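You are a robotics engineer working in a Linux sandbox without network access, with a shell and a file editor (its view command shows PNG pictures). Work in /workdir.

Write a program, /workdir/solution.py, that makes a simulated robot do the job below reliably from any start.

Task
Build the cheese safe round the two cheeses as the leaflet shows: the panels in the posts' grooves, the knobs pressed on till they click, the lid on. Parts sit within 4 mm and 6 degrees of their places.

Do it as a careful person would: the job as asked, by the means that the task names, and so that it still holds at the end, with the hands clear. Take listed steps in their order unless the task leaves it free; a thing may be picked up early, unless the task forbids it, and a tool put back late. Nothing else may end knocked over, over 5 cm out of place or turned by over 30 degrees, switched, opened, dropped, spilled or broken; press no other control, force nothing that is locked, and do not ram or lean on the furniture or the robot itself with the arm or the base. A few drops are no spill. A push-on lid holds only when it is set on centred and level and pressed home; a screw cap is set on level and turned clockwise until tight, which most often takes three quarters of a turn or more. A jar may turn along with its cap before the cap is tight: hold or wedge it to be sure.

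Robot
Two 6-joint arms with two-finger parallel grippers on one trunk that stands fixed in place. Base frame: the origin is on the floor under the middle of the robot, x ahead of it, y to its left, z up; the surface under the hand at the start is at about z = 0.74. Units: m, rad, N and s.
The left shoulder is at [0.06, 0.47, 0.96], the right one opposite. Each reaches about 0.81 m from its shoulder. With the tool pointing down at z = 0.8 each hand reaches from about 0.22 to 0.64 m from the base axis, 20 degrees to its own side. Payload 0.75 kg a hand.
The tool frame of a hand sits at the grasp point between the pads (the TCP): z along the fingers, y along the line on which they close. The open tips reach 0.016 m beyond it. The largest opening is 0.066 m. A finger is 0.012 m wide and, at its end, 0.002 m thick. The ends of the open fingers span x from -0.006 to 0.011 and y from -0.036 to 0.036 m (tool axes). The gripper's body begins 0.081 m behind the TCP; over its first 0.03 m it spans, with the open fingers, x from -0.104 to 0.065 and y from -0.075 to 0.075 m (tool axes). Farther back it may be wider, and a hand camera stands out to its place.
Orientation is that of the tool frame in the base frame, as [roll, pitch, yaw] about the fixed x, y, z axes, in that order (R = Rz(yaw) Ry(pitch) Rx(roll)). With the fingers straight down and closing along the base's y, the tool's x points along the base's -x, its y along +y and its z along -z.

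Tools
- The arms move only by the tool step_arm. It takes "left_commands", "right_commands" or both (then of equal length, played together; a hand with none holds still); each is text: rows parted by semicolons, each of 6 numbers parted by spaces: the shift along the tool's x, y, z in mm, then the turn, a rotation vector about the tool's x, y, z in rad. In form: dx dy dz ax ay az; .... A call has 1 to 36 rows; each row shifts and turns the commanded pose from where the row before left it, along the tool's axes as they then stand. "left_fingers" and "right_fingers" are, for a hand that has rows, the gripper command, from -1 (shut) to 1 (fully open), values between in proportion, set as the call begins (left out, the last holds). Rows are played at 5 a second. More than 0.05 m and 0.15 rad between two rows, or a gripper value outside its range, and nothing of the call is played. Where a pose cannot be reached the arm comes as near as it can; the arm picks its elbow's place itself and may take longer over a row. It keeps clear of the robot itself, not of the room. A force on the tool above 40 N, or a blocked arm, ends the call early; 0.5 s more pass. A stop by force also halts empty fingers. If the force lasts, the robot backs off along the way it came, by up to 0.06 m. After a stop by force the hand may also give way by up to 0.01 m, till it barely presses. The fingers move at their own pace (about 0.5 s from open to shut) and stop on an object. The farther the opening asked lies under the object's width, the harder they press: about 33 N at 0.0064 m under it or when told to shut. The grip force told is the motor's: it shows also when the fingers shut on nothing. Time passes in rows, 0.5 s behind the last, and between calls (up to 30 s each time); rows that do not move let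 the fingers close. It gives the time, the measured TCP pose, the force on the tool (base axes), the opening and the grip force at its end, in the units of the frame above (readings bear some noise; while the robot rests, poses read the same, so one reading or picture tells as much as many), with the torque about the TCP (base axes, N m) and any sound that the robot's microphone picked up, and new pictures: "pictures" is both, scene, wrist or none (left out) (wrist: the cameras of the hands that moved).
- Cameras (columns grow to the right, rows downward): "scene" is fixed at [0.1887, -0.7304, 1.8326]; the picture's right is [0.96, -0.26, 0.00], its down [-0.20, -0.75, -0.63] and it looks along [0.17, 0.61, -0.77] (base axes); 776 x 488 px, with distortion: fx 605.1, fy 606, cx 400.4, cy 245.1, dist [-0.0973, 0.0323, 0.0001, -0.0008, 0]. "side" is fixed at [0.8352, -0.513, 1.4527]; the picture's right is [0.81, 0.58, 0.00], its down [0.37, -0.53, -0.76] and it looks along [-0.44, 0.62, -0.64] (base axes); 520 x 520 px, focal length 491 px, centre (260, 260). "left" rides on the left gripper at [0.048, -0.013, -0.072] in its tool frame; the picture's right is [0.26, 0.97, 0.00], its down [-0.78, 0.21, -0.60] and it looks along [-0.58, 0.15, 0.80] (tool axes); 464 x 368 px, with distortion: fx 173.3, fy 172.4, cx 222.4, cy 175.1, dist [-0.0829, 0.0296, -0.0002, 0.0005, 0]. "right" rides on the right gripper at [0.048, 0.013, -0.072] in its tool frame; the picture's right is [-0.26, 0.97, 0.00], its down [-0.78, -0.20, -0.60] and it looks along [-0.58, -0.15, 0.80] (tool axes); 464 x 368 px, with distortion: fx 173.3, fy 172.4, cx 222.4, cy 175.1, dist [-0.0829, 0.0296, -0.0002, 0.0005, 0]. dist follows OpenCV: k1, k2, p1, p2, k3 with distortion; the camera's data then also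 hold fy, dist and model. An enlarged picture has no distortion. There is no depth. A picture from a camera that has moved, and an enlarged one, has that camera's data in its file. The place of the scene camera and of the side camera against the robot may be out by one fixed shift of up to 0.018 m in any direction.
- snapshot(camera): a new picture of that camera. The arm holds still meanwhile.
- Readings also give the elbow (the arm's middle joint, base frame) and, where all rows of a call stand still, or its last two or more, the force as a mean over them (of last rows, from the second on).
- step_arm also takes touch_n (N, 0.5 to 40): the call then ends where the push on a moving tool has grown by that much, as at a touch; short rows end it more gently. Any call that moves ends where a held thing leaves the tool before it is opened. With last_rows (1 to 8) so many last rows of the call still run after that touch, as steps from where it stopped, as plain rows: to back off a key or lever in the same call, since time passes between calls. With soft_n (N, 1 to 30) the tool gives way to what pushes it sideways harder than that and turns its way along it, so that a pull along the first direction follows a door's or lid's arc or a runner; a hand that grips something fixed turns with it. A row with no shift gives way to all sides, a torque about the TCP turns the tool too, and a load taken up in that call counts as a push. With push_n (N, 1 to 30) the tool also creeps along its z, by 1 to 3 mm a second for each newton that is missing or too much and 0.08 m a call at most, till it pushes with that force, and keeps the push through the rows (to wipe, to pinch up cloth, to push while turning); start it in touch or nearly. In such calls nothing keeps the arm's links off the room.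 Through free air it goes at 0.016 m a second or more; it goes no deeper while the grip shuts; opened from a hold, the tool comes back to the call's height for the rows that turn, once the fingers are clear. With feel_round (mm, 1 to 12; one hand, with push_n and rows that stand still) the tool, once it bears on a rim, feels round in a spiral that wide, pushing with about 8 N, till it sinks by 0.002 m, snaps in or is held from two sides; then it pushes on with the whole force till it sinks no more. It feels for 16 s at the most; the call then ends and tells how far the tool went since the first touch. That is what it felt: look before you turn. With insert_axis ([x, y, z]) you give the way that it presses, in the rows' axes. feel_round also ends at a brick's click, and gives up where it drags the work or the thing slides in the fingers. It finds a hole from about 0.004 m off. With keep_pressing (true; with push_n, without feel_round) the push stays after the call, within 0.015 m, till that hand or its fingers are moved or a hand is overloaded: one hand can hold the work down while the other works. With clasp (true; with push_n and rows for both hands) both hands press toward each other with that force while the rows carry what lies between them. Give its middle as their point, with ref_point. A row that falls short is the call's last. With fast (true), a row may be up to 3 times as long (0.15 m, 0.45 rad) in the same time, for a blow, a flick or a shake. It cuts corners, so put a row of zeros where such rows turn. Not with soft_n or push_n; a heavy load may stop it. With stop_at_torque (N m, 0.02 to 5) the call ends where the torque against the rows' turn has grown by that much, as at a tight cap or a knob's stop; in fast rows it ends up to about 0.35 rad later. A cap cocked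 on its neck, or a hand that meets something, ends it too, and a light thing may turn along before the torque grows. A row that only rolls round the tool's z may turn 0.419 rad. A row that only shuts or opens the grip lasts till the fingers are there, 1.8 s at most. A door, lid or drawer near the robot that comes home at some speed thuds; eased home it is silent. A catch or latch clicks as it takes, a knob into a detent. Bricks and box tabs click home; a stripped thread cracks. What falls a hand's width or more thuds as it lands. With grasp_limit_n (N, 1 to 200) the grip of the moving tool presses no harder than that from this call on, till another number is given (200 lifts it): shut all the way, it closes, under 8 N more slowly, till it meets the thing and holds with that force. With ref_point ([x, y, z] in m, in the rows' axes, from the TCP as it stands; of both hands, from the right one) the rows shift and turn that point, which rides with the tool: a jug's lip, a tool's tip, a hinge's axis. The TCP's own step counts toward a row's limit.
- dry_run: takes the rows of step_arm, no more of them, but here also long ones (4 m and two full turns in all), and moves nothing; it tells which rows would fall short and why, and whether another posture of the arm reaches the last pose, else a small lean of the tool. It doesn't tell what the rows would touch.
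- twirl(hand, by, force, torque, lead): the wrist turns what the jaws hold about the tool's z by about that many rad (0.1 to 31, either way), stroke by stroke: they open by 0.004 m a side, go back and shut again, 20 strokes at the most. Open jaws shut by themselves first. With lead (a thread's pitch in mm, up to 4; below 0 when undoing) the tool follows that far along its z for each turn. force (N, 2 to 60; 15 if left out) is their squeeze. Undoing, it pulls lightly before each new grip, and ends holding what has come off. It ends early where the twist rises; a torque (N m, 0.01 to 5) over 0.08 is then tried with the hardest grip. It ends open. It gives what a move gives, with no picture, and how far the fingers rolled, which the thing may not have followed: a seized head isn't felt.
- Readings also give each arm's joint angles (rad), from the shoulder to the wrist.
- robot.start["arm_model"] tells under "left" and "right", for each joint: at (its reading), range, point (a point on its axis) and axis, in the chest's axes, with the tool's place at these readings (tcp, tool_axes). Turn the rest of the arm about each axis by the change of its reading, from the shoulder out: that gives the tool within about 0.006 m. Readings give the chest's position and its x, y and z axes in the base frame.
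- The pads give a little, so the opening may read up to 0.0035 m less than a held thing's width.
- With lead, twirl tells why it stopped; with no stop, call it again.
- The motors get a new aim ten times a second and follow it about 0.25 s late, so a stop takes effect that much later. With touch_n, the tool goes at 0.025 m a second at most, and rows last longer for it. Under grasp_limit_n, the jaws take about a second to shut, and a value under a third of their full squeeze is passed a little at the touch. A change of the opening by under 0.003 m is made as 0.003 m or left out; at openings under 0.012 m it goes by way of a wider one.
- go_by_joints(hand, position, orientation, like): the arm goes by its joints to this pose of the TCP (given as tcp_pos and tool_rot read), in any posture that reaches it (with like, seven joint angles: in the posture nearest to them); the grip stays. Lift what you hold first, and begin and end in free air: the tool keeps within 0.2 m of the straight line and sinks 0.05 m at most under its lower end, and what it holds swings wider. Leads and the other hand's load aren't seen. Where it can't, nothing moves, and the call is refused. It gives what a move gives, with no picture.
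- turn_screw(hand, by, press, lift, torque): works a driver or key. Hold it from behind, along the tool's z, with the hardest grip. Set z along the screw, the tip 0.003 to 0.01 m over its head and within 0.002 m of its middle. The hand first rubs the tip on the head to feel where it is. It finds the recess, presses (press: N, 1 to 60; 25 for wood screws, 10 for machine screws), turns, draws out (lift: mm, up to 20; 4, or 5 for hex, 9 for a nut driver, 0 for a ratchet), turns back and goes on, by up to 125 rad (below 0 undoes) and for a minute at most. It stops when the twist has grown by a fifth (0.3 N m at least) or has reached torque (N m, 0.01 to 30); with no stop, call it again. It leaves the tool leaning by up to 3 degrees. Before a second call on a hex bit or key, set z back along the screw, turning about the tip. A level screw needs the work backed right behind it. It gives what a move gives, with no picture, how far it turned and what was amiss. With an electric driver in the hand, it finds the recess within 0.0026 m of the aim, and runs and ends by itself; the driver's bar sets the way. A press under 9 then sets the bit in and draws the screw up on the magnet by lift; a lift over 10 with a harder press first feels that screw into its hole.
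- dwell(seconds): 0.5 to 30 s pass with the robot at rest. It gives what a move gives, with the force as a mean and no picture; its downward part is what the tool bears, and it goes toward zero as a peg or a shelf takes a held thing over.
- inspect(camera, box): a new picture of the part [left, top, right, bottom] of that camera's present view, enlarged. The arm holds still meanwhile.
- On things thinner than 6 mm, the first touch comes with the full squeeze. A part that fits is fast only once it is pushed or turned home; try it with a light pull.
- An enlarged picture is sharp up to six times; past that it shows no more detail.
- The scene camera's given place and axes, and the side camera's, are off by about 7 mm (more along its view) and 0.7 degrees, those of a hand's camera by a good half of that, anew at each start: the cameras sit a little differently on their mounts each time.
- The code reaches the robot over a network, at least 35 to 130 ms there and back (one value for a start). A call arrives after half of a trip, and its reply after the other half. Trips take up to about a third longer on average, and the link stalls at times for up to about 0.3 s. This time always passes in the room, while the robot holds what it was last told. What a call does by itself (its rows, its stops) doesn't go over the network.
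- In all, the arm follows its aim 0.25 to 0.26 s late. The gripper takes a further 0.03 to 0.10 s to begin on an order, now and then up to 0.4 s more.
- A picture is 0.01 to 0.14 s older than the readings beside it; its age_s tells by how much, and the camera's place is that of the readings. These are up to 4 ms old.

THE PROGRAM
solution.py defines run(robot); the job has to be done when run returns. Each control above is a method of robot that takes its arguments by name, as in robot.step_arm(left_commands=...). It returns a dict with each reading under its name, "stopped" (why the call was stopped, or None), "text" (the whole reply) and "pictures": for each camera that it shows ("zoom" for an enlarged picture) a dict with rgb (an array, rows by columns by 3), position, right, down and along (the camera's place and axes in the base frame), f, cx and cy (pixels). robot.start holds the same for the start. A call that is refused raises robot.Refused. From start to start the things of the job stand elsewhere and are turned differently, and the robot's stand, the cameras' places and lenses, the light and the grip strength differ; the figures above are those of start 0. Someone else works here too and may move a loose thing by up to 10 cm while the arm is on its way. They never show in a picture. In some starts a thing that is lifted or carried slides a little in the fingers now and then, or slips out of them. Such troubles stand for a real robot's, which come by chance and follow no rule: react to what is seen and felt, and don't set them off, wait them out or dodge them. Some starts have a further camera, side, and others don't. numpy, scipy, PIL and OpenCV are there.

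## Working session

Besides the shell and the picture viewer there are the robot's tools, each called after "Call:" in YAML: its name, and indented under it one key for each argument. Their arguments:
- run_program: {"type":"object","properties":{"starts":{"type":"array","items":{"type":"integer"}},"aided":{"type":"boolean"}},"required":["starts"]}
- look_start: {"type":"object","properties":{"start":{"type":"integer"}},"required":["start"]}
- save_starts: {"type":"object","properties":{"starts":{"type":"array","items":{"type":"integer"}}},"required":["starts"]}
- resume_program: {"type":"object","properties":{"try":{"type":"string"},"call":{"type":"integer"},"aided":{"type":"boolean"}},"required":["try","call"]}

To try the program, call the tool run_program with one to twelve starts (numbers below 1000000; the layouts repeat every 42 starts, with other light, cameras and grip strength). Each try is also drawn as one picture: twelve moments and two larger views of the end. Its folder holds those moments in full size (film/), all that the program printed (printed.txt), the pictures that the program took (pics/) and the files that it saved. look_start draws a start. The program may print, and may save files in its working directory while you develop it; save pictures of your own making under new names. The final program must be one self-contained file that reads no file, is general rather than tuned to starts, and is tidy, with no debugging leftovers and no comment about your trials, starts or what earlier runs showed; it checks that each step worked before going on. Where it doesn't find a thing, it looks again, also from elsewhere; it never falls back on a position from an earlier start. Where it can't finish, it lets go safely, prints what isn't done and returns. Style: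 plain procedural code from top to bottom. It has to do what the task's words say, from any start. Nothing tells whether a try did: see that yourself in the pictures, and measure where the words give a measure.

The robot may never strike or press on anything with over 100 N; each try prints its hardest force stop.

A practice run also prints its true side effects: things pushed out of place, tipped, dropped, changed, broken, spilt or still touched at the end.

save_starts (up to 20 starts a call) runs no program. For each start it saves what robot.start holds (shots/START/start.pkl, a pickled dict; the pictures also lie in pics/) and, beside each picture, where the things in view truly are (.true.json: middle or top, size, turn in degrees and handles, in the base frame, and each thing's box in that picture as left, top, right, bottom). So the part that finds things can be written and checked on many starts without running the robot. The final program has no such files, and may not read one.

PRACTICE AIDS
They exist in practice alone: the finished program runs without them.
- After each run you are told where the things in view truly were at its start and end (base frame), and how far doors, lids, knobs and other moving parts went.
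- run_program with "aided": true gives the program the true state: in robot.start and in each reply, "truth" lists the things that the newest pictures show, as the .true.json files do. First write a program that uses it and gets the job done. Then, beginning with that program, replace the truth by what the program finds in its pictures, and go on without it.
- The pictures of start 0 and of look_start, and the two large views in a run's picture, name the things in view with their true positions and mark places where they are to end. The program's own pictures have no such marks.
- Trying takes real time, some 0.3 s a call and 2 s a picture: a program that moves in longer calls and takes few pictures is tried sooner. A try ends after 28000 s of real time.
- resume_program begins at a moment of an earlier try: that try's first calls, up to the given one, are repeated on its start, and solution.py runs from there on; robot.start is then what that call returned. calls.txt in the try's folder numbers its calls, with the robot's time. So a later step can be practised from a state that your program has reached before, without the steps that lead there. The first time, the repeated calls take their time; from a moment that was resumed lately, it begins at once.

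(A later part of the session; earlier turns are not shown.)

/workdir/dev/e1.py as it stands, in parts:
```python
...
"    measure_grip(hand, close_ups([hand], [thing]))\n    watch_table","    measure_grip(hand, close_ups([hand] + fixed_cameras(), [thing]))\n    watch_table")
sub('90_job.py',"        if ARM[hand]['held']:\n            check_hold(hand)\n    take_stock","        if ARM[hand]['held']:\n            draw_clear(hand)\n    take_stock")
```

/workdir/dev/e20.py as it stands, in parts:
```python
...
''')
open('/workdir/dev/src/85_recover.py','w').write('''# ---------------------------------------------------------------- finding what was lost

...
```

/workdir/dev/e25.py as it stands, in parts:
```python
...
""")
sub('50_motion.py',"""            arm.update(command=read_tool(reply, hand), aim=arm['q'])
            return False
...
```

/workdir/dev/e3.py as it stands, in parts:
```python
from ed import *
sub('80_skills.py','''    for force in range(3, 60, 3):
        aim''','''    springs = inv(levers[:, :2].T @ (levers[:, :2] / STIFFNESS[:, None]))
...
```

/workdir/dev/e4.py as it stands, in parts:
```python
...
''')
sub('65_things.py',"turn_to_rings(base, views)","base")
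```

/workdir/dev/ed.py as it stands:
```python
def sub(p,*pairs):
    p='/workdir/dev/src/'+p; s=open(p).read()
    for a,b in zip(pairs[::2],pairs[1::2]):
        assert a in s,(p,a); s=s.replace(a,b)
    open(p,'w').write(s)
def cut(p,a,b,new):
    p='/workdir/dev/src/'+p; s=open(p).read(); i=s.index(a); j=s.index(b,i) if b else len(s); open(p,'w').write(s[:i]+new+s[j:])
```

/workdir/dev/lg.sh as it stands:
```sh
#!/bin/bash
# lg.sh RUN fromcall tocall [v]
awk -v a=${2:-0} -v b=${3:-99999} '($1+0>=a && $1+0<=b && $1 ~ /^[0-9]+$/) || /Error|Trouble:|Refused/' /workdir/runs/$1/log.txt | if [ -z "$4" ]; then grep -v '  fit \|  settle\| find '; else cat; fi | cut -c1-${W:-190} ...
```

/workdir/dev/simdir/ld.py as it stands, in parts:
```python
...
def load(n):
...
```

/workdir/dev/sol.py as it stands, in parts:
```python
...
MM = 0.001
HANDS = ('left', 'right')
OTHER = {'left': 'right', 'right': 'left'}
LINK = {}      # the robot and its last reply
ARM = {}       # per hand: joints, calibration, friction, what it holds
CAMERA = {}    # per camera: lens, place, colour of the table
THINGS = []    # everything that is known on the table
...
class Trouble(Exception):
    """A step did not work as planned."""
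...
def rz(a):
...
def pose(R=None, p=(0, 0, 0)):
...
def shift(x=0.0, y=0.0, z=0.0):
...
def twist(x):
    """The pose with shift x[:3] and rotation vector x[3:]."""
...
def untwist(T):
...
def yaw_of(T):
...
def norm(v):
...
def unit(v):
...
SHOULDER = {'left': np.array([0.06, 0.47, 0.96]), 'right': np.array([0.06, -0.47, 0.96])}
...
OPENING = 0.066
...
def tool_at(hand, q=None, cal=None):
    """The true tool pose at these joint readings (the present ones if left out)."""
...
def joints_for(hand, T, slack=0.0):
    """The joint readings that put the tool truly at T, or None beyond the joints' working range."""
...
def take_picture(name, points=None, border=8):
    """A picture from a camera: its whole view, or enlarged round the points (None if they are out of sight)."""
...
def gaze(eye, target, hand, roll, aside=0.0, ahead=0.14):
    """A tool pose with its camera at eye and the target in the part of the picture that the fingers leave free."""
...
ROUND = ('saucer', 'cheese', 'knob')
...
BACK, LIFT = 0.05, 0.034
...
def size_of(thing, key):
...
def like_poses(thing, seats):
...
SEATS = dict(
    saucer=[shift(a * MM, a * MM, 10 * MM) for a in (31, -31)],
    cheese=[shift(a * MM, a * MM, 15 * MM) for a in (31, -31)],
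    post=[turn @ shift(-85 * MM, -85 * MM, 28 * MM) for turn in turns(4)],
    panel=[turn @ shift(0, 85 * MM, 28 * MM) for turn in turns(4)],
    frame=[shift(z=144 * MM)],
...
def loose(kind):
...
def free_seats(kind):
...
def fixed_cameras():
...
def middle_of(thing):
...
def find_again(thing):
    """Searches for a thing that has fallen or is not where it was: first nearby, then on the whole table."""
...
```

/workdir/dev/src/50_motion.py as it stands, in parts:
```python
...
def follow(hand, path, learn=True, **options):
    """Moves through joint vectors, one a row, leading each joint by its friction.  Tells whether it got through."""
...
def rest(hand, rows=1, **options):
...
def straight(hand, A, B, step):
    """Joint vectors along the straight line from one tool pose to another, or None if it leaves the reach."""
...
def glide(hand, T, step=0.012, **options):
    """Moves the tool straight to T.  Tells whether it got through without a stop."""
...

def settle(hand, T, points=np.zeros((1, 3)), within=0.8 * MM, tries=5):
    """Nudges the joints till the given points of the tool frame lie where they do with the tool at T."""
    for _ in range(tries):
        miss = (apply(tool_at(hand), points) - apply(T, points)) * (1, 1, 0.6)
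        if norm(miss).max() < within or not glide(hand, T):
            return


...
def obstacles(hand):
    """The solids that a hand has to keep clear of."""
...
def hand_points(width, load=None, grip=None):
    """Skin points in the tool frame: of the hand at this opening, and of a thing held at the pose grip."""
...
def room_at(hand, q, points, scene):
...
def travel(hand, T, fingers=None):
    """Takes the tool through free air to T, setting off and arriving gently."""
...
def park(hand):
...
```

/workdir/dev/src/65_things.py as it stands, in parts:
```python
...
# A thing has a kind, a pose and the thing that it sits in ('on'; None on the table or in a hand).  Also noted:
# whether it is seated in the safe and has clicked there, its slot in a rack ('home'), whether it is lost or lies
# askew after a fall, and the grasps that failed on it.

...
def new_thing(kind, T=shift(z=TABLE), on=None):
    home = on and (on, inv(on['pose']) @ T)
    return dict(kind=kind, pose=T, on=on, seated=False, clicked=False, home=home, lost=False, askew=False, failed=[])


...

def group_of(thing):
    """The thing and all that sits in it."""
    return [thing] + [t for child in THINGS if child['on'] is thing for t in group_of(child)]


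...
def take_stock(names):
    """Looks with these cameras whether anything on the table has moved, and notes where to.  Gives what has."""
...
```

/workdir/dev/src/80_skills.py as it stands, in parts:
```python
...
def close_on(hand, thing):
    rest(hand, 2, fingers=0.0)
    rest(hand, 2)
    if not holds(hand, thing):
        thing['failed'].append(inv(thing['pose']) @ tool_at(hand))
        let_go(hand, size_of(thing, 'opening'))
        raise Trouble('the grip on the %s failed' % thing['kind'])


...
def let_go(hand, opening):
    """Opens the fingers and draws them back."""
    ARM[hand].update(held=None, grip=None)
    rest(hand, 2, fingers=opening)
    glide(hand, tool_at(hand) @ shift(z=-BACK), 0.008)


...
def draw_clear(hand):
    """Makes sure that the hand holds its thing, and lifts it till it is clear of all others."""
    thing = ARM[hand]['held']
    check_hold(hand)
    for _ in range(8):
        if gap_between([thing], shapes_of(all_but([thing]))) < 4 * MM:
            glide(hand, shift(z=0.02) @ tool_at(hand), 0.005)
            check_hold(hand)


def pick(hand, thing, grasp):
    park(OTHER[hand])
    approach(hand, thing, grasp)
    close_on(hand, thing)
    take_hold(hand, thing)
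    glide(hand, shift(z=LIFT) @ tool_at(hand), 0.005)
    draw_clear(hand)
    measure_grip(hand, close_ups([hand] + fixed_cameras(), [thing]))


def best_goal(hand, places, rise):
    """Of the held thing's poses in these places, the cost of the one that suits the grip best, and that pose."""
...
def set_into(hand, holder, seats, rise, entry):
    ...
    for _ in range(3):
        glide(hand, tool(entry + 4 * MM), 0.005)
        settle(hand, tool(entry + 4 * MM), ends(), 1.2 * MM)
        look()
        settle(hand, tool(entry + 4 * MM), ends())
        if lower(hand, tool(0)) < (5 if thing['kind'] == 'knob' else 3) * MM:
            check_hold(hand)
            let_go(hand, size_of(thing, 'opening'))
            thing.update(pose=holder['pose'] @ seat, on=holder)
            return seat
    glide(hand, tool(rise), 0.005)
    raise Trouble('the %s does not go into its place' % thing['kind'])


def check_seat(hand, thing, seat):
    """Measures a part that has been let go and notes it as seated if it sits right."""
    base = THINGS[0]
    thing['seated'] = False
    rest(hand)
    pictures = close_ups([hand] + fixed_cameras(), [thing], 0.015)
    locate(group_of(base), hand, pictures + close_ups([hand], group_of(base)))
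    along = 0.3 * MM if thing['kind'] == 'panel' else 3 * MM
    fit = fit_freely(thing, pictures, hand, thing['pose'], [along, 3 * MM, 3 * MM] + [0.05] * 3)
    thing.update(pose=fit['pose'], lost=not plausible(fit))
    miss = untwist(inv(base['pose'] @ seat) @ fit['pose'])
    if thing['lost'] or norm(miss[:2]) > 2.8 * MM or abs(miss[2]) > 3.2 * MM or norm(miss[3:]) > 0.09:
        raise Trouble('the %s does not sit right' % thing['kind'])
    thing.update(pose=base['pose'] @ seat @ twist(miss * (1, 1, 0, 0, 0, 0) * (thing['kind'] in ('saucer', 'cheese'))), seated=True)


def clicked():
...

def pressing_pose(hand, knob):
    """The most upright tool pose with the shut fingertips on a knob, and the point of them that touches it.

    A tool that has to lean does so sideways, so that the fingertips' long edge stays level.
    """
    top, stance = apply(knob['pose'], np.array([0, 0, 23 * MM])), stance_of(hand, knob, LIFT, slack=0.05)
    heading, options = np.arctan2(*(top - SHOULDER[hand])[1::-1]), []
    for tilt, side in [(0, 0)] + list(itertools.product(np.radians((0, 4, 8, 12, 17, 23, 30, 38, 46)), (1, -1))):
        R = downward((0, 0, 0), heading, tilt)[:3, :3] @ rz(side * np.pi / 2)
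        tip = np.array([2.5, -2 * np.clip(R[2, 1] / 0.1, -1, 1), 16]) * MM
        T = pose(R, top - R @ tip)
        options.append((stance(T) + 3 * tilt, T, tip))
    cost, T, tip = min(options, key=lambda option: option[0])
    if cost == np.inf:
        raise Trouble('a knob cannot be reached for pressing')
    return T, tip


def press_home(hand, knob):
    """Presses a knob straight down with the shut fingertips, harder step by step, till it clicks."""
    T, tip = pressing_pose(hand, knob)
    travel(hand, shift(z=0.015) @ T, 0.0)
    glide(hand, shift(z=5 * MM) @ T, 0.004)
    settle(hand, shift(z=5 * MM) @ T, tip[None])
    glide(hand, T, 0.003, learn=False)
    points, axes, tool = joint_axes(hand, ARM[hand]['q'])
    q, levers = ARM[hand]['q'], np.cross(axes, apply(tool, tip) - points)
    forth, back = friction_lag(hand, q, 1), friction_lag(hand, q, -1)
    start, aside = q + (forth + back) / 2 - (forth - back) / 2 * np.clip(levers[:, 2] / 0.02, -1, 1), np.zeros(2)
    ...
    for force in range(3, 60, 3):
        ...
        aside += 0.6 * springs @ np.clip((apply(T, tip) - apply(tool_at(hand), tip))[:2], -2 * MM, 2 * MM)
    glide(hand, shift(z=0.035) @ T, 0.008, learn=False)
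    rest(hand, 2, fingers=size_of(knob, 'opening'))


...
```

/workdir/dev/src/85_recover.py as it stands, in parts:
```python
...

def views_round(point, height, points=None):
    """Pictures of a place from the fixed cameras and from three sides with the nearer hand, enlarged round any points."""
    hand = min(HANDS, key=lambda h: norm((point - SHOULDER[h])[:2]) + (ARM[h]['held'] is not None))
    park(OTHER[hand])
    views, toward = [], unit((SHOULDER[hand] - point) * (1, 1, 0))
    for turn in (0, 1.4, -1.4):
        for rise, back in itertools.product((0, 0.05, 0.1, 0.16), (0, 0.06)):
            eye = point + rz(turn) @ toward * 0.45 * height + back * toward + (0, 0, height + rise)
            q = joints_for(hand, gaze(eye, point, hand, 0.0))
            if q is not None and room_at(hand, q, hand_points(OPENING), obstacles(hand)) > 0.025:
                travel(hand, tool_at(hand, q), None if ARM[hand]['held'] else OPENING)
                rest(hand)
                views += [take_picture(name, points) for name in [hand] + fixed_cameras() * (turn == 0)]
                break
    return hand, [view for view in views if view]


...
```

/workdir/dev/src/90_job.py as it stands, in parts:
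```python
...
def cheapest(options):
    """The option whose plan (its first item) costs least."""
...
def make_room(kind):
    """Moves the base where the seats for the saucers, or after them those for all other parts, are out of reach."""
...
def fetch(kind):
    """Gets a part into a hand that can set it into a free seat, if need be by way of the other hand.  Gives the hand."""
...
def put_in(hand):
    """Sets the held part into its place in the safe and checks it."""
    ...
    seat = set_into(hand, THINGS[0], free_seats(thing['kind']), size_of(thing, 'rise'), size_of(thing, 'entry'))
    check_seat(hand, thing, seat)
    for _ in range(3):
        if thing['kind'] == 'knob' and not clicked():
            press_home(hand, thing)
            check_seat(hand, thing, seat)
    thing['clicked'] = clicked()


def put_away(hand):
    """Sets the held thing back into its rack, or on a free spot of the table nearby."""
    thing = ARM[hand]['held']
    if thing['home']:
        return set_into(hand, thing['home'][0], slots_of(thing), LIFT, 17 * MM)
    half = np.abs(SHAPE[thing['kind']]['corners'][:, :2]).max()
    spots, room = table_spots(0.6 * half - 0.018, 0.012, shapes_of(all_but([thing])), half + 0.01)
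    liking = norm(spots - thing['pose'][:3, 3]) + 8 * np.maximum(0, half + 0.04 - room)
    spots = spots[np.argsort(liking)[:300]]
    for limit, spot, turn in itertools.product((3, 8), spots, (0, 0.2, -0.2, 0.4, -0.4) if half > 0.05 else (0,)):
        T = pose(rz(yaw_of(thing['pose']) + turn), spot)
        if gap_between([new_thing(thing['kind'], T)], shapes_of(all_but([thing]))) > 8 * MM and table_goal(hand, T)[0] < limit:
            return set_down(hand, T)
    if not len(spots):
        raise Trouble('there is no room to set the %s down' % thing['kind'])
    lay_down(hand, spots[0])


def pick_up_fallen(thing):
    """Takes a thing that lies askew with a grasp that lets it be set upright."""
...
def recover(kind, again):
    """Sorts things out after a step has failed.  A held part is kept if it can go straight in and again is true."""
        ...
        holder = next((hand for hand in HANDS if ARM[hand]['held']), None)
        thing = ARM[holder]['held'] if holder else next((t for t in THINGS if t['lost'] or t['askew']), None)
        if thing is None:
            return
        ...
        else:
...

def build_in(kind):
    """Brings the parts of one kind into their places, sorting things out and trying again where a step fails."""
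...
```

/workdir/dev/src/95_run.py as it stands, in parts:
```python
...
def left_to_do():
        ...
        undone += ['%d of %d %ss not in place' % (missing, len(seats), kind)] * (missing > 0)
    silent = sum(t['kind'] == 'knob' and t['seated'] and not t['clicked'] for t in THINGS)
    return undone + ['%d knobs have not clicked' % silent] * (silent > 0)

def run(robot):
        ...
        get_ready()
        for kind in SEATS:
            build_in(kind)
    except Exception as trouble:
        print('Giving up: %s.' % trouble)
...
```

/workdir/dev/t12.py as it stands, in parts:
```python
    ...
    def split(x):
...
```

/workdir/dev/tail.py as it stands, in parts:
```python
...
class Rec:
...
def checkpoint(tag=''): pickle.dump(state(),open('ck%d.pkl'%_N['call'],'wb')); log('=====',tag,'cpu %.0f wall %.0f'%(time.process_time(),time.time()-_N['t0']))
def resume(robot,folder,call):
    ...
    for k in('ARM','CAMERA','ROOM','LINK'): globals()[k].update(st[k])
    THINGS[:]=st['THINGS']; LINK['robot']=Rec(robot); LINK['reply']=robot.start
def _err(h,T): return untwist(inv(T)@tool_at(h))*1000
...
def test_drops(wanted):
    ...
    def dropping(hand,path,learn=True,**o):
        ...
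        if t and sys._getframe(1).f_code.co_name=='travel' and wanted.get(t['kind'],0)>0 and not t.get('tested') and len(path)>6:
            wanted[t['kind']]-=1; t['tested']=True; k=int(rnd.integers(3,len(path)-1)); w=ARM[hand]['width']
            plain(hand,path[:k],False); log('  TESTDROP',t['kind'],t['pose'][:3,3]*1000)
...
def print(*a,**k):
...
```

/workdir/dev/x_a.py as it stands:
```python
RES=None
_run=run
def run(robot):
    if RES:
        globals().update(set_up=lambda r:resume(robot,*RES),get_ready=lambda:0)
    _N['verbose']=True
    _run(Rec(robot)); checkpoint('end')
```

```bash
cd /workdir; cat dev/src/75_measure.py; cd dev; python - <<'E'
import pickle,numpy as np
np.set_printoptions(linewidth=200,suppress=True,precision=3)
st=pickle.load(open('../runs/027_start28/ck1394.pkl','rb'))
print(st['ARM']['left']['q'], st['ARM']['left']['cal'][:6])
import sol as S
for k in('ARM','CAMERA','ROOM','LINK'): getattr(S,k).update(st[k])
S.THINGS[:]=st['THINGS']
T=S.tool_at('left'); print(T)
for b in (0,0.01,0.02,0.03,0.04,0.05):
    print(b,S.joints_for('left',T@S.shift(z=-b),0.08),S.joints_for('left',T@S.shift(z=-b),0.5))
E
```

```text
# ---------------------------------------------------------------- measuring at close range

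FINE = (3, 2, 1.3, 0.8, 0.5, 0.4, 0.3)


class Moved(Trouble):
    """A thing is not where it was; it has been found again."""


def fixed_cameras():
    return [name for name in CAMERA if name not in HANDS]


def close_ups(names, things, margin=8 * MM):
    corners = corners_of(things)
    points = np.concatenate([corners + step for step in margin * BOX_SIDES])
    return [picture for picture in (take_picture(name, points[::max(1, len(points) // 300)]) for name in names) if picture]


def set_pose(thing, T):
    """Notes a measured pose; for a held thing that also tells how it lies in the hand."""
    thing['pose'] = T
    for hand in HANDS:
        if ARM[hand]['held'] is thing:
            ARM[hand]['grip'] = inv(tool_at(hand)) @ T


def watch_table(hand):
    """Makes sure that the table still looks as it did when the hand's way was planned."""
    moved = take_stock([hand] + fixed_cameras())
    if moved:
        raise Moved('the %s has moved' % moved[0]['kind'])


def held_body(hand):
    """The held thing as a body that can slide and swing between the pads."""
    thing = ARM[hand]['held']
    swing = 0.05 if thing['kind'] in ROUND + ('lid', 'frame') else 0.02
    return shapes_of([thing]), tool_at(hand) @ PAD, [4 * MM, 1.5 * MM, 4 * MM, swing, 0.1, swing]


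def locate(things, hand, pictures):
    """Measures a group of things anew, together with what the hand holds.  Searches for the group if it has moved."""
    held, best = [ARM[hand]['held']] if ARM[hand]['held'] else [], None
    move_things(things, resting_pose(things[0]) @ inv(things[0]['pose']))
    for part, slack, widths in ((things, 3 * MM, FINE), (things[:1], 3 * MM, FINE), (things, 7 * MM, (7, 4.5) + FINE)):
        bodies = [standing_body(part, slack)] + [held_body(hand) for _ in held]
        fits = fit_bodies(bodies, pictures, shapes_of(all_but(part + held)), widths, hand)
        if best is None or outdoes(fits[0], best[0]):
            best = fits
        if best[0]['match'] > 0.6 and convincing(best[0]):
            break
    else:
        if has_moved(things, [take_picture(name) for name in [hand] + fixed_cameras()]):
            raise Moved('the %s has moved' % things[0]['kind'])
    if not convincing(best[0]):
        things[0]['lost'] = True
        raise Trouble('the %s is not where it was' % things[0]['kind'])
    move_things(things, best[0]['motion'])
    for thing, fit in zip(held, best[1:]):
        set_pose(thing, fit['motion'] @ thing['pose'])


def fit_freely(thing, pictures, hand, frame, spread, starts=()):
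    """The fit of one thing from its noted pose or, if that is clearly better, from one of the other starts."""
    others, fits = shapes_of(all_but([thing])), []
    for start in [np.eye(4)] + [frame @ twist(x) @ inv(frame) for x in starts]:
        fit = fit_edges([(SHAPE[thing['kind']], start @ thing['pose'])], pictures, frame, spread, others, FINE, hand)
        fits.append(dict(fit, pose=fit['motion'] @ start @ thing['pose']))
        if fit['match'] + fit['share'] > 1.42 and convincing(fit):
            break
    best = max([fit for fit in fits if outdoes(fit, fits[0])] or fits[:1], key=merit_of)
    if thing['kind'] in ROUND:
        best['pose'] = best['pose'] @ pose(rz(yaw_of(inv(best['pose']) @ thing['pose'])))
    return best


def measure_grip(hand, pictures):
    """Measures how the held thing lies between the pads, where it can slide and swing."""
    thing = ARM[hand]['held']
    starts = [(x * MM, 0, z * MM, 0, turn, 0) for x, z in ((0, 0), (0, 6), (5, 3), (-5, 3), (0, 12))
              for turn in (0, 0.08, -0.08, 0.2, -0.2, 0.4, -0.4)][1:]
    fit = fit_freely(thing, pictures, hand, *held_body(hand)[1:], starts)
    if not plausible(fit):
        raise Trouble('the %s is not seen in the hand' % thing['kind'])
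    moved = norm(corners_of([thing]) - apply(fit['pose'], SHAPE[thing['kind']]['corners'])).max()
    set_pose(thing, fit['pose'])
    return moved


def turn_to_grooves(post, pictures):
    """Turns a post's model by quarters till its grooves lie where the pictures show them.  Gives the lead of that turn."""
    scores = []
    for turn in turns(4):
        T, score = post['pose'] @ turn, 0
        for picture in pictures:
            X, uv, normal, tint = edge_samples([(SHAPE['post'], T)], picture, shapes_of(all_but([post])), 3000)
            local = np.abs(apply(inv(T), X))
            groove = (local[:, :2].min(1) < 6 * MM) & (local[:, :2].max(1) > 5 * MM) & (local[:, 2] > 0.07)
            if groove.sum() > 5:
                sigma = max(0.8, 0.4 * MM * picture['lens']['f'][0] / norm(T[:3, 3] + 0.11 * T[:3, 2] - picture['pose'][:3, 3]))
                found, weight = edge_candidates(picture, uv[groove], normal[groove], tint[groove], sigma)
                score += ((weight * np.exp(-0.5 * (found / sigma) ** 2)).max(1) - 0.25).sum()
        scores.append(score)
    set_pose(post, post['pose'] @ turns(4)[int(np.argmax(scores))])
    return np.diff(np.sort(scores))[-1]
[0.463 0.952 0.517 0.12  1.573 0.058] [-0.    -0.001  0.002 -0.062 -0.016 -0.059]
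[[-0.889  0.452  0.076  0.592]
 [ 0.444  0.89  -0.1    0.192]
 [-0.113 -0.055 -0.992  0.917]
 [ 0.     0.     0.     1.   ]]
0 [0.463 0.952 0.517 0.12  1.573 0.058] [0.463 0.952 0.517 0.12  1.573 0.058]
0.01 [0.462 0.952 0.483 0.12  1.607 0.059] [0.462 0.952 0.483 0.12  1.607 0.059]
0.02 [0.461 0.957 0.44  0.12  1.645 0.06 ] [0.461 0.957 0.44  0.12  1.645 0.06 ]
0.03 [0.46  0.969 0.382 0.121 1.691 0.062] [0.46  0.969 0.382 0.121 1.691 0.062]
0.04 None [0.459 1.001 0.285 0.121 1.756 0.065]
0.05 None None
```

```bash
cd /workdir; W=170 bash dev/lg.sh 027_start35 590 622 v | tail -32; echo; W=170 bash dev/lg.sh 027_start36 1055 1095 v | cut -c1-150 | tail -30; sed -n 135,160p dev/src/70_plan.py; grep -n "def loose" -A16 dev/src/*.py
```

```text
 591 820 fit cheese 1 [589, 590, 591] m0.90 s0.90 c0.92 n399 [ 0.1 0.4 0.9 7.3 -1.5 -9.6]
 591 820 grip moved 1.2 w 46.4
 591 820 set_into left
 591 820 ===== set cpu 105 wall 838
 596 827 fit cheese 1 [594, 595, 596] m0.89 s0.89 c0.91 n347 [ -0. 0. -0.1 23.9 -8.9 -10.9]
 596 827 grip moved 1.1 w 46.4
 597 827 fit base 4 [594, 595, 596, 597] m0.75 s0.78 c0.79 n2212 [-0.6 0. -0.5 0.1 0.2 0.2]
 597 827 fit cheese 1 [594, 595, 596, 597] m0.88 s0.88 c0.92 n476 [-0. 0. -0. -3.1 4.5 -2.7]
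 598 831 settle [ 0.5 0.1 -1.3 3.4 -1.5 -3.9]
 602 832 fit cheese 1 [600, 601, 602] m0.84 s0.84 c0.78 n357 [ 0. 0. -0.1 1.1 9.4 -0.1]
 602 832 grip moved 0.5 w 46.4
 603 832 fit base 4 [600, 601, 602, 603] m0.76 s0.76 c0.73 n1964 [ 0.1 0.4 -1.5 0.3 -0.3 -0.9]
 603 832 fit cheese 1 [600, 601, 602, 603] m0.81 s0.83 c0.73 n474 [ 1.1 -0.7 -1.1 -42.8 -14.1 19.9]
 605 835 settle [-0.3 0.2 0.7 -2.1 -0.7 -0.1]
 606 836 lower 0.0 [-2.6 0.6 -2.9 -1.9 -8.9 1.1] F [ 5.9 -2.4 16. ]
 614 841 fit base 5 [611, 612, 613, 614] m0.71 s0.73 c0.72 n2230 [ 0.1 -0.3 -0.5 -0.6 1.2 1.4]
 614 841 fit cheese 1 [611, 612, 613] m0.77 s0.80 c0.77 n390 [-1. -3.1 1.8 14.6 1.7 25.1]
 614 841 PRINT Trying again: the cheese does not sit right.
 614 841 ===== recover cpu 109 wall 863
 618 841 fit base 5 [617] m0.87 s0.87 c0.84 n400 [-0.2 -0.3 -0.3 0.1 -0. -0.7]
 618 841 fit frame 1 [615] m0.91 s0.91 c0.99 n329 [ 0.7 -1.8 0.4 -0.2 -0.1 2.9]
 618 841 fit lid 1 [618] m0.90 s0.90 c0.98 n171 [ 0.9 0.9 0.2 -0.1 0.4 -0.6]
 618 841 fit panel_rack 5 [618] m0.86 s0.87 c0.91 n362 [ 0.2 0.6 -0.1 0.1 0.1 3.3]
 618 841 fit post_rack 5 [618] m0.86 s0.88 c0.98 n407 [-0.1 1.2 0.4 -0.2 -0.3 3.9]
 618 841 fit knob 1 [618] m0.88 s0.89 c1.00 n35 [-0.4 1.5 0.2 0.1 -0.1 0. ]
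 618 841 fit knob 1 [618] m0.88 s0.89 c1.00 n35 [ 0.6 0.8 0.1 0.1 -0. -0. ]
 618 841 fit knob 1 [615] m0.91 s0.91 c1.00 n36 [ 0.5 -2. -0.2 -0. 0.1 0. ]
 618 841 fit knob 1 [617] m0.91 s0.91 c1.00 n40 [ 0.9 -0.1 -2.2 0. 0. -0. ]
 618 841 ===== cheese cpu 109 wall 866
 618 841 approach left cheese [469.6 318.6 756.4] tilt 0

1078 1400 fit knob 1 [1077] m0.90 s0.91 c1.00 n37 [-0.8 -0.5 -0.2 0.1 0. 0. ]
1078 1400 fit knob 1 [1078] m0.91 s0.91 c1.00 n38 [ 1.2 -0.1 -0. -0.1 -0.1 -0. ]
1080 1400 fit panel_rack 2 [1079, 1080] m0.71 s0.78 c0.74 n833 [-5.4 1.3 2.9 0. 4.7 4.2]
1080 1400 fit panel 1 [1079] m0.49 s0.66 c0.66 n338 [ 0.1 -0.3 1.1 10.3 29. -37.5]
1080 1400 fit panel 1 [1079] m0.63 s0.64 c0.46 n317 [ -0. -3.9 0.2 62. -20. -1.9]
1080 1400 fit panel 1 [1079] m0.89 s0.88 c0.87 n324 [ -0.9 -0.1 0.7 -77.8 -7.1 -32.7]
1080 1400 PRINT Trying again: the panel has moved.
1080 1400 ===== recover cpu 170 wall 1464
1084 1400 fit base 8 [1081] m0.79 s0.80 c0.80 n439 [-0.7 0.6 0.5 -0.1 -0. -1.4]
1084 1400 fit frame 1 [1084] m0.90 s0.90 c1.00 n374 [ 1.5 0.2 0.4 -0.1 -0.4 0.2]
1084 1400 fit lid 1 [1082] m0.78 s0.81 c0.99 n131 [ 0.8 1.5 -1. -0.7 0.5 2. ]
1084 1400 fit panel_rack 2 [1082] m0.87 s0.88 c0.85 n470 [-0.3 0.4 -0.1 -0. 0.4 -0.2]
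1084 1400 fit post_rack 1 [1081] m0.87 s0.89 c0.75 n49 [-0.3 0.4 0.2 -0.1 -0. 1.1]
1084 1400 fit knob 1 [1081] m0.90 s0.91 c1.00 n37 [-0.8 -0.5 -0.2 0.1 0. 0. ]
1084 1400 fit knob 1 [1081] m0.89 s0.91 c1.00 n37 [-0.9 0.2 0. 0.1 0.1 -0. ]
1084 1400 fit knob 1 [1081] m0.90 s0.91 c1.00 n37 [-0.7 -0.4 -0.2 0.1 0. 0. ]
1084 1400 fit knob 1 [1084] m0.91 s0.91 c1.00 n38 [ 1.2 -0.1 -0. -0.1 -0.1 -0. ]
1084 1400 ===== panel cpu 171 wall 1467
1085 1409 approach left panel [446.8 -85. 745.7] tilt 30
1092 1420 fit base 8 [1092] m0.74 s0.76 c0.72 n486 [ 1.2 -0.5 0.5 0.2 -0.2 -1.7]
1092 1420 fit frame 1 [1092] m0.89 s0.90 c1.00 n374 [ 1.6 0.2 0.3 -0.1 -0.4 0.6]
1092 1420 fit lid 1 [1090] m0.85 s0.86 c0.97 n189 [ 1.7 -0.5 -2.2 1. 0.5 -0.6]
1092 1420 fit panel_rack 2 [1090] m0.90 s0.90 c0.86 n413 [ 0.6 0.5 -0.9 0.2 -0.1 -5. ]
1092 1420 fit post_rack 1 [1092] m0.92 s0.92 c0.87 n170 [ 1. 0.4 0.4 -0.2 -0. -2.3]
1092 1420 fit knob 1 [1091] m0.90 s0.91 c1.00 n37 [-0.8 -0.5 -0.2 0.1 0. 0. ]
1092 1420 fit knob 1 [1091] m0.89 s0.91 c1.00 n37 [-0.9 0.2 0. 0.1 0.1 -0. ]
1092 1420 fit knob 1 [1091] m0.90 s0.91 c1.00 n37 [-0.7 -0.4 -0.2 0.1 0. 0. ]
1092 1420 fit knob 1 [1092] m0.91 s0.91 c1.00 n38 [ 1.3 -0.2 -0. -0.1 -0.1 -0. ]
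1094 1420 fit panel_rack 2 [1093, 1094] m0.90 s0.89 c0.84 n1068 [ 1.1 0.7 2.6 -0.2 1.1 -2.6]
1094 1420 fit panel 1 [1093] m0.90 s0.90 c0.90 n314 [-0.1 0.1 0.1 -0.9 15.8 -3.8]
        if stretch[k] < 0.085 and all(norm(spots[k] - other) > 0.016 for other in tried):
            tried.append(spots[k])
            T = pose(rz(0), spots[k])
            cost, grasp = best_grasp(thing, first, resting_pose(thing), first, [T])
            cost += 15 * edge[k] + 8 * max(0, half + 0.03 - room[k])
            if cost < best[0]:
                cost += best_grasp(thing, second, T, last, seats)[0]
            if cost < best[0]:
                best = cost, grasp, T
    return best


def plan_handover(giver, thing, seats):
    """How one hand takes a panel by an upper corner and passes it to the other, which sets it into a seat.

    Gives the cost, both grasps and the panel's pose at the meeting.
    """
    taker, opening = OTHER[giver], size_of(thing, 'opening')
    taking, leaving = stance_of(giver, thing, LIFT), stance_of(taker, thing, size_of(thing, 'rise'))
    firsts = [(turn @ shift(x=-0.062, z=0.104) @ downward((0, 0, 0), yaw, tilt * np.cos(yaw)) @ inv(PAD), 0.2 * tilt)
              for turn in turns(2) for yaw in (0, np.pi) for tilt in np.radians([35, 45, 55, 65, 75])]
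    firsts = [(g, cost + taking(thing['pose'] @ g)) for g, cost in firsts]
    seconds = [(g, cost + min(leaving(goal @ g) for goal in like_poses(thing, seats))) for g, cost in grasps_of('panel')]
    meetings = [pose(rz(yaw) @ ry(pitch), (x, y, 0.95)) @ turn for x in (0.27, 0.36) for y in (-0.07, 0, 0.07, 0.14)
                for yaw in np.radians([70, 90, 110]) for pitch in (-0.3, 0, 0.3) for turn in turns(2)]
    scene, points = solids(shapes_of(all_but([thing])) + list(ROOM.values())), hand_points(opening)
dev/src/70_plan.py:188:def loose(kind):
dev/src/70_plan.py-189-    return [t for t in THINGS if t['kind'] == kind and not t['seated']]
dev/src/70_plan.py-190-
dev/src/70_plan.py-191-
dev/src/70_plan.py-192-def free_seats(kind):
dev/src/70_plan.py-193-    base = THINGS[0]
dev/src/70_plan.py-194-    taken = [t['pose'][:3, 3] for t in THINGS if t['kind'] == kind and t['seated']]
dev/src/70_plan.py-195-    seats = [T for T in (base['pose'] @ seat for seat in SEATS[kind]) if all(norm(T[:3, 3] - p) > 0.02 for p in taken)]
dev/src/70_plan.py-196-    if kind == 'cheese':
dev/src/70_plan.py-197-        saucers = [t['pose'][:3, 3] for t in THINGS if t['kind'] == 'saucer']
dev/src/70_plan.py-198-        seats = [shift(*min((p - T[:3, 3] for p in saucers), key=norm)[:2] / 2) @ T for T in seats]
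dev/src/70_plan.py-199-    return seats
dev/src/70_plan.py-200-
dev/src/70_plan.py-201-
dev/src/70_plan.py-202-def slots_of(thing):
dev/src/70_plan.py-203-    """The poses in which a post or panel stands in its slot of the rack."""
dev/src/70_plan.py-204-    if not thing['home']:
```

```bash
cd /workdir/dev; python - <<'E'
from ed import *
sub('50_motion.py','''def settle(hand, T,''','''def withdraw(hand, way, step=0.008):
    """Shifts the tool away from its work.  Where that leaves the reach, its back leans towards the shoulder meanwhile."""
    T = tool_at(hand)
    axis = unit(np.cross((0, 0, 1), SHOULDER[hand] - T[:3, 3]))
    for lean in (0, 0.05, 0.1, 0.2, 0.3):
        path = straight(hand, T, pose(Rotation.from_rotvec(lean * axis).as_matrix() @ T[:3, :3], T[:3, 3] + way), step)
        if path:
            return follow(hand, path)
    raise Trouble('the %s hand cannot draw back' % hand)


def settle(hand, T,''')
sub('80_skills.py','''    glide(hand, tool_at(hand) @ shift(z=-BACK), 0.008)
''','''    withdraw(hand, -BACK * tool_at(hand)[:3, 2])
''','''            glide(hand, shift(z=0.02) @ tool_at(hand), 0.005)
''','''            withdraw(hand, (0, 0, 0.02), 0.005)
''','''    glide(hand, shift(z=LIFT) @ tool_at(hand), 0.005)
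''','''    withdraw(hand, (0, 0, LIFT), 0.005)
''','''            let_go(hand, size_of(thing, 'opening'))
            thing.update(pose=holder['pose'] @ seat, on=holder)
''','''            thing.update(pose=holder['pose'] @ seat, on=holder)
            let_go(hand, size_of(thing, 'opening'))
''','''    glide(hand, shift(z=0.035) @ T, 0.008, learn=False)
''','''    withdraw(hand, (0, 0, 0.035))
''','''def check_seat(hand, thing, seat):
''','''def sits_right(thing, T):
    miss = untwist(inv(T) @ thing['pose'] @ pose(rz(yaw_of(inv(thing['pose']) @ T) * (thing['kind'] in ROUND))))
    return norm(miss[:2]) < 2.8 * MM and abs(miss[2]) < 3.2 * MM and norm(miss[3:]) < 0.09


def seat_under(thing):
    """The free seat, in the frame of the base, that a loose part sits in already, if any."""
    seats = [] if thing['seated'] or thing['kind'] not in SEATS else like_poses(thing, free_seats(thing['kind']))
    return next((inv(THINGS[0]['pose']) @ T for T in seats if sits_right(thing, T)), None)


def check_seat(hand, thing, seat):
''','''    miss = untwist(inv(base['pose'] @ seat) @ fit['pose'])
    if thing['lost'] or norm(miss[:2]) > 2.8 * MM or abs(miss[2]) > 3.2 * MM or norm(miss[3:]) > 0.09:
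        raise Trouble('the %s does not sit right' % thing['kind'])
    thing.update(pose=base['pose'] @ seat @ twist(miss * (1, 1, 0, 0, 0, 0) * (thing['kind'] in ('saucer', 'cheese'))), seated=True)
''','''    if thing['lost'] or not sits_right(thing, base['pose'] @ seat):
        raise Trouble('the %s does not sit right' % thing['kind'])
    aside = (fit['pose'] - base['pose'] @ seat)[:2, 3] * (thing['kind'] in ('saucer', 'cheese'))
    thing.update(pose=shift(*aside) @ base['pose'] @ seat, on=base, seated=True, askew=False)
''')
sub('85_recover.py','''def views_round(point, height, points=None):
    """Pictures of a place from the fixed cameras and from three sides with the nearer hand, enlarged round any points."""
    hand = min(HANDS, key=lambda h: norm((point - SHOULDER[h])[:2]) + (ARM[h]['held'] is not None))
    park(OTHER[hand])
    views, toward = [], unit((SHOULDER[hand] - point) * (1, 1, 0))
    for turn in (0, 1.4, -1.4):
        for rise, back in itertools.product((0, 0.05, 0.1, 0.16), (0, 0.06)):
            eye = point + rz(turn) @ toward * 0.45 * height + back * toward + (0, 0, height + rise)
            q = joints_for(hand, gaze(eye, point, hand, 0.0))
            if q is not None and room_at(hand, q, hand_points(OPENING), obstacles(hand)) > 0.025:
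                travel(hand, tool_at(hand, q), None if ARM[hand]['held'] else OPENING)
                rest(hand)
                views += [take_picture(name, points) for name in [hand] + fixed_cameras() * (turn == 0)]
                break
    return hand, [view for view in views if view]
''','''def nearer_hand(point):
    return min(HANDS, key=lambda hand: norm((point - SHOULDER[hand])[:2]) + (ARM[hand]['held'] is not None))


def look_at(hand, point, height, turn=0.0):
    """Brings a hand's camera above a point, to the shoulder's side of it but for the turn.  Tells whether it could."""
    park(OTHER[hand])
    toward = unit((SHOULDER[hand] - point) * (1, 1, 0))
    for rise, back in itertools.product((0, 0.05, 0.1, 0.16), (0, 0.06, 0.14)):
        eye = point + rz(turn) @ toward * 0.45 * height + back * toward + (0, 0, height + rise)
        q = joints_for(hand, gaze(eye, point, hand, 0.0))
        if q is not None and room_at(hand, q, hand_points(OPENING), obstacles(hand)) > 0.025:
            travel(hand, tool_at(hand, q), None if ARM[hand]['held'] else OPENING)
            rest(hand)
            return True
    return False


def views_round(point, height, points=None):
    """Pictures of a place from the fixed cameras and from three sides with the nearer hand, enlarged round any points."""
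    hand, views = nearer_hand(point), []
    for turn in (0, 1.4, -1.4):
        if look_at(hand, point, height, turn):
            views += [take_picture(name, points) for name in [hand] + fixed_cameras() * (turn == 0)]
    return hand, [view for view in views if view]
''')
sub('90_job.py','''    check_seat(hand, thing, seat)
    for _ in range(3):
        if thing['kind'] == 'knob' and not clicked():
            press_home(hand, thing)
            check_seat(hand, thing, seat)
    thing['clicked'] = clicked()
''','''    thing['clicked'] = clicked()
    check_seat(hand, thing, seat)


def silent_knobs():
    return [t for t in THINGS if t['kind'] == 'knob' and t['seated'] and not t['clicked']]


def press_on(knob):
    """Presses a knob that sits on its peg, and checks it."""
    hand, seat = nearer_hand(knob['pose'][:3, 3]), inv(THINGS[0]['pose']) @ knob['pose']
    knob['presses'] += 1
    park(OTHER[hand])
    LINK['heard'] = ''
    try:
        press_home(hand, knob)
    finally:
        knob['clicked'] = clicked()
    check_seat(hand, knob, seat)
''','''        thing = ARM[holder]['held'] if holder else next((t for t in THINGS if t['lost'] or t['askew']), None)
''','''        placed = [t for t in loose(kind) if again and not t['lost'] and seat_under(t) is not None]
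        thing = ARM[holder]['held'] if holder else next((t for t in placed + THINGS if t['lost'] or t['askew'] or t is (placed or [0])[0]), None)
''')
E
grep -n "def recover" -A48 src/90_job.py; grep -n "SEATS" src/20_shapes.py; grep -n "def set_up" -A22 src/*.py
```

```text
197:def recover(kind, again):
198-    """Sorts things out after a step has failed.  A held part is kept if it can go straight in and again is true."""
199-    for hand in HANDS:
200-        if ARM[hand]['held']:
201-            draw_clear(hand)
202-    take_stock(list(CAMERA))
203-    while True:
204-        holder = next((hand for hand in HANDS if ARM[hand]['held']), None)
205-        placed = [t for t in loose(kind) if again and not t['lost'] and seat_under(t) is not None]
206-        thing = ARM[holder]['held'] if holder else next((t for t in placed + THINGS if t['lost'] or t['askew'] or t is (placed or [0])[0]), None)
207-        if thing is None:
208-            return
209-        if holder:
210-            in_order = again and thing['kind'] == kind and not any(t['lost'] or t['askew'] for t in THINGS)
211-            if in_order and best_goal(holder, free_seats(kind), size_of(thing, 'rise'))[0] < np.inf:
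212-                return
213-            put_away(holder)
214-        elif thing['lost']:
215-            find_again(thing)
216-        else:
217-            pick_up_fallen(thing)
218-
219-
220-def build_in(kind):
221-    """Brings the parts of one kind into their places, sorting things out and trying again where a step fails."""
222-    failures = 0
223-    while loose(kind):
224-        try:
225-            if failures:
226-                recover(kind, failures < 3)
227-            hand = next((hand for hand in HANDS if ARM[hand]['held']), None)
228-            if hand is None:
229-                make_room(kind)
230-                hand = fetch(kind)
231-            put_in(hand)
232-            failures = 0
233-        except Exception as trouble:
234-            failures += 1
235-            if failures > 8:
236-                raise
237-            print('Trying again: %s.' % trouble)
src/60_calibrate.py:7:def set_up(robot):
src/60_calibrate.py-8-    """Notes the start readings and the cameras, and brings both arms to known commands, clear of the table."""
src/60_calibrate.py-9-    for state in (LINK, ARM, CAMERA, THINGS, ROOM):
src/60_calibrate.py-10-        state.clear()
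src/60_calibrate.py-11-    LINK.update(robot=robot, heard='', site=None)
src/60_calibrate.py-12-    for hand in HANDS:
src/60_calibrate.py-13-        ARM[hand] = dict(cal=np.zeros(24), lag=np.zeros((2, 6)), held=None, grip=None)
src/60_calibrate.py-14-    take_readings(robot.start)
src/60_calibrate.py-15-    for name, picture in robot.start['pictures'].items():
src/60_calibrate.py-16-        CAMERA[name] = dict(lens=lens_of(picture), pose=place_of(picture))
src/60_calibrate.py-17-    for hand in HANDS:
src/60_calibrate.py-18-        CAMERA[hand]['mount'] = inv(links(hand, ARM[hand]['q'])[2]) @ CAMERA[hand].pop('pose')
src/60_calibrate.py-19-    ROOM.update(table=box_shape((0.2, -1, 0), (1.2, 1.2, TABLE)), stand=box_shape((-0.5, -1, 0), (0.18, 1, 0.85)),
src/60_calibrate.py-20-                unknown=box_shape((0.2, -1, 0), (1.2, 1.2, TABLE + 0.19)), leaflet=box_shape((0.76, -0.3, 0), (1.2, 0.7, 1.3)))
src/60_calibrate.py-21-    for hand in HANDS:
src/60_calibrate.py-22-        T = tool_at(hand)
src/60_calibrate.py-23-        ARM[hand].update(command=T, aim=ARM[hand]['q'])
src/60_calibrate.py-24-        anchor(hand, joints_for(hand, shift(z=max(0.0, 1.04 - T[2, 3])) @ T, 0.2))
src/60_calibrate.py-25-    for hand in HANDS:
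src/60_calibrate.py-26-        travel(hand, PARK[hand], OPENING)
src/60_calibrate.py-27-
src/60_calibrate.py-28-
src/60_calibrate.py-29-def gaze(eye, target, hand, roll, aside=0.0, ahead=0.14):
```

```bash
cd /workdir/dev; python - <<'E'
from ed import *
s=open('src/90_job.py').read()
i=s.index('def recover(kind, again):')
s=s[:i]+'''def recover(kind, again):
    """Sorts things out after a step has failed.

    If again is true, a held part is kept if it can go straight in, and one that sits in its place is only checked.
    """
    for hand in HANDS:
        if ARM[hand]['held']:
            draw_clear(hand)
    take_stock(list(CAMERA))
    while True:
        hand, lost, askew = loaded_hand(), [t for t in THINGS if t['lost']], [t for t in THINGS if t['askew']]
        placed = [t for t in loose(kind) if again and seat_under(t) is not None]
        if hand:
            thing = ARM[hand]['held']
            in_order = again and thing['kind'] == kind and not lost + askew
            if in_order and best_goal(hand, free_seats(kind), size_of(thing, 'rise'))[0] < np.inf:
                return
            put_away(hand)
        elif lost:
            find_again(lost[0])
        elif placed:
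            hand = nearer_hand(middle_of(placed[0]))
            look_at(hand, middle_of(placed[0]), 0.15)
            check_seat(hand, placed[0], seat_under(placed[0]))
        elif askew:
            pick_up_fallen(askew[0])
        else:
            return


def knobs_to_press():
    return [knob for knob in silent_knobs() if knob['presses'] < 4]


def next_kind():
    """The kind of part whose turn it is by the leaflet, or None when all is done."""
    return next((kind for kind in SEATS if loose(kind) or kind == 'knob' and knobs_to_press()), None)


def build():
    """Brings the parts into their places one by one, sorting things out and trying again where a step fails."""
    failures = 0
    while next_kind():
        try:
            if failures:
                recover(next_kind(), failures < 3)
            if loaded_hand():
                put_in(loaded_hand())
            elif knobs_to_press():
                press_on(knobs_to_press()[0])
            elif next_kind():
                make_room(next_kind())
                put_in(fetch(next_kind()))
            failures = 0
        except Exception as trouble:
            failures += 1
            if failures > 8:
                raise
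            print('Trying again: %s.' % trouble)


'''
open('src/90_job.py','w').write(s)
sub('90_job.py','''    hand, seat = nearer_hand(knob['pose'][:3, 3]), inv(THINGS[0]['pose']) @ knob['pose']
    knob['presses'] += 1
    park(OTHER[hand])
    LINK['heard'] = ''
    try:
        press_home(hand, knob)
''','''    knob['presses'] += 1
    seat = inv(THINGS[0]['pose']) @ knob['pose']
    (cost, T, tip), hand = cheapest((plan_press(hand, knob), hand) for hand in HANDS)
    if cost == np.inf:
        raise Trouble('a knob cannot be reached for pressing')
    park(OTHER[hand])
    LINK['heard'] = ''
    try:
        press_home(hand, knob, T, tip)
''')
sub('80_skills.py','''def pressing_pose(hand, knob):
    """The most upright tool pose with the shut fingertips on a knob, and the point of them that touches it.
''','''def plan_press(hand, knob):
    """The cost of the most upright tool pose with the shut fingertips on a knob, that pose, and their point of touch.
''','''    cost, T, tip = min(options, key=lambda option: option[0])
    if cost == np.inf:
        raise Trouble('a knob cannot be reached for pressing')
    return T, tip
''','''    return min(options, key=lambda option: option[0])
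''','''def press_home(hand, knob):''','''def press_home(hand, knob, T, tip):''','''    T, tip = pressing_pose(hand, knob)
''','')
sub('95_run.py','''        for kind in SEATS:
            build_in(kind)
''','''        build()
''','''    silent = sum(t['kind'] == 'knob' and t['seated'] and not t['clicked'] for t in THINGS)
''','''    silent = len(silent_knobs())
''')
sub('65_things.py','''seated=False, clicked=False, home=home, lost=False, askew=False, failed=[])''','''seated=False, clicked=False, presses=0,
                home=home, lost=False, askew=False, failed=[])''',
'''# whether it is seated in the safe and has clicked there, its slot in a rack ('home'), whether it is lost or lies
# askew after a fall, and the grasps that failed on it.''','''# whether it is seated in the safe, has clicked there and how often it was pressed, its slot in a rack ('home'),
# whether it is lost or lies askew after a fall, and the grasps that failed on it.''',
'''def group_of(thing):''','''def loaded_hand():
    return next((hand for hand in HANDS if ARM[hand]['held']), None)


def group_of(thing):''')
s=open('tail.py').read()
s=s.replace("k=int(rnd.integers(3,len(path)-1))","k=int(rnd.integers(3,min(13,len(path)-1))) if rnd.random()<0.8 else len(path)-2")
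s=s.replace("    THINGS[:]=st['THINGS'];","    THINGS[:]=st['THINGS']; [t.setdefault('presses',0) for t in THINGS];")
open('tail.py','w').write(s)
open('x_f.py','w').write('''RES=None
_run=run
def run(robot):
    if RES:
        globals().update(set_up=lambda r:resume(robot,*RES),get_ready=lambda:0)
    _N['verbose']=True
    n=int(os.getcwd().split('start')[-1])//42
    test_drops([dict(post=3),dict(panel=2),dict(frame=1,knob=3,lid=1)][n%3])
    _run(Rec(robot)); checkpoint('end')
''')
E
head -3 src/95_run.py; tail -5 src/90_job.py; cat x_d.py; cat build.py; grep -n "build_in\|pressing_pose" *.py src/*.py | head; cd ..; python dev/build.py x_f.py
```

```text
def get_ready():
    """Calibrates the arms and finds the parts, starting afresh where that fails."""
    for attempt in (1, 2, 3):
            if failures > 8:
                raise
            print('Trying again: %s.' % trouble)


_run=run
def run(robot):
    n=int(os.getcwd().split('start')[-1])
    test_drops(dict(saucer=n%2,cheese=2,frame=n%2,knob=2))
    full=build_in; globals()['build_in']=lambda k:k in('saucer','cheese') and full(k)
    _run(Rec(robot)); checkpoint('end')
import glob,sys
src='\n\n'.join(open(f).read().rstrip()+'\n' for f in sorted(glob.glob('/workdir/dev/src/[0-9]*.py')))
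open('/workdir/dev/sol.py','w').write(src)
if len(sys.argv)>1 and sys.argv[1]!='final': src+='\n\n'+open('/workdir/dev/tail.py').read()+'\n'+open('/workdir/dev/'+sys.argv[1]).read()
open('/workdir/solution.py','w').write(src)
print(len(src.splitlines()),'lines')
import os,runpy,tempfile
os.chdir(tempfile.mkdtemp()); g=runpy.run_path('/workdir/solution.py'); assert 'run' in g
import ast,builtins
tree=ast.parse(src); known=set(g)|set(dir(builtins))
for node in ast.walk(tree):
    if isinstance(node,ast.Name) and not isinstance(node.ctx,ast.Load): known.add(node.id)
    elif isinstance(node,ast.arg): known.add(node.arg)
    elif isinstance(node,ast.FunctionDef): known.add(node.name)
    elif isinstance(node,ast.ExceptHandler): known.add(node.name)
import symtable
def walk(t):
    for s in t.get_symbols():
        if t.get_name()!='top' and s.is_global() and s.is_referenced() and s.get_name() not in g and not hasattr(builtins,s.get_name()): print('UNDEFINED',s.get_name(),'in',t.get_name())
    for c in t.get_children(): walk(c)
walk(symtable.symtable(src,'solution.py','exec')); print('imports ok')
e2.py:2:cut('80_skills.py',"def press_home(","def set_down(",'''def pressing_pose(hand, knob):
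e2.py:22:    T, tip = pressing_pose(hand, knob)
e20.py:278:cut('90_job.py',"def build_in",None,'''def put_in(hand):
e20.py:323:def build_in(kind):
e21.py:32:        build_in(kind)
e25.py:102:    s=s.replace("for k in SEATS: sol.make_room(k); sol.build_in(k)","for k in SEATS: job(k)").replace("if loose(k): sol.make_room(k); sol.build_in(k)","job(k)")
e5.py:36:                build_in(kind); break
sol.py:1949:def pressing_pose(hand, knob):
sol.py:1969:    T, tip = pressing_pose(hand, knob)
sol.py:2446:def build_in(kind):
2697 lines
imports ok
```

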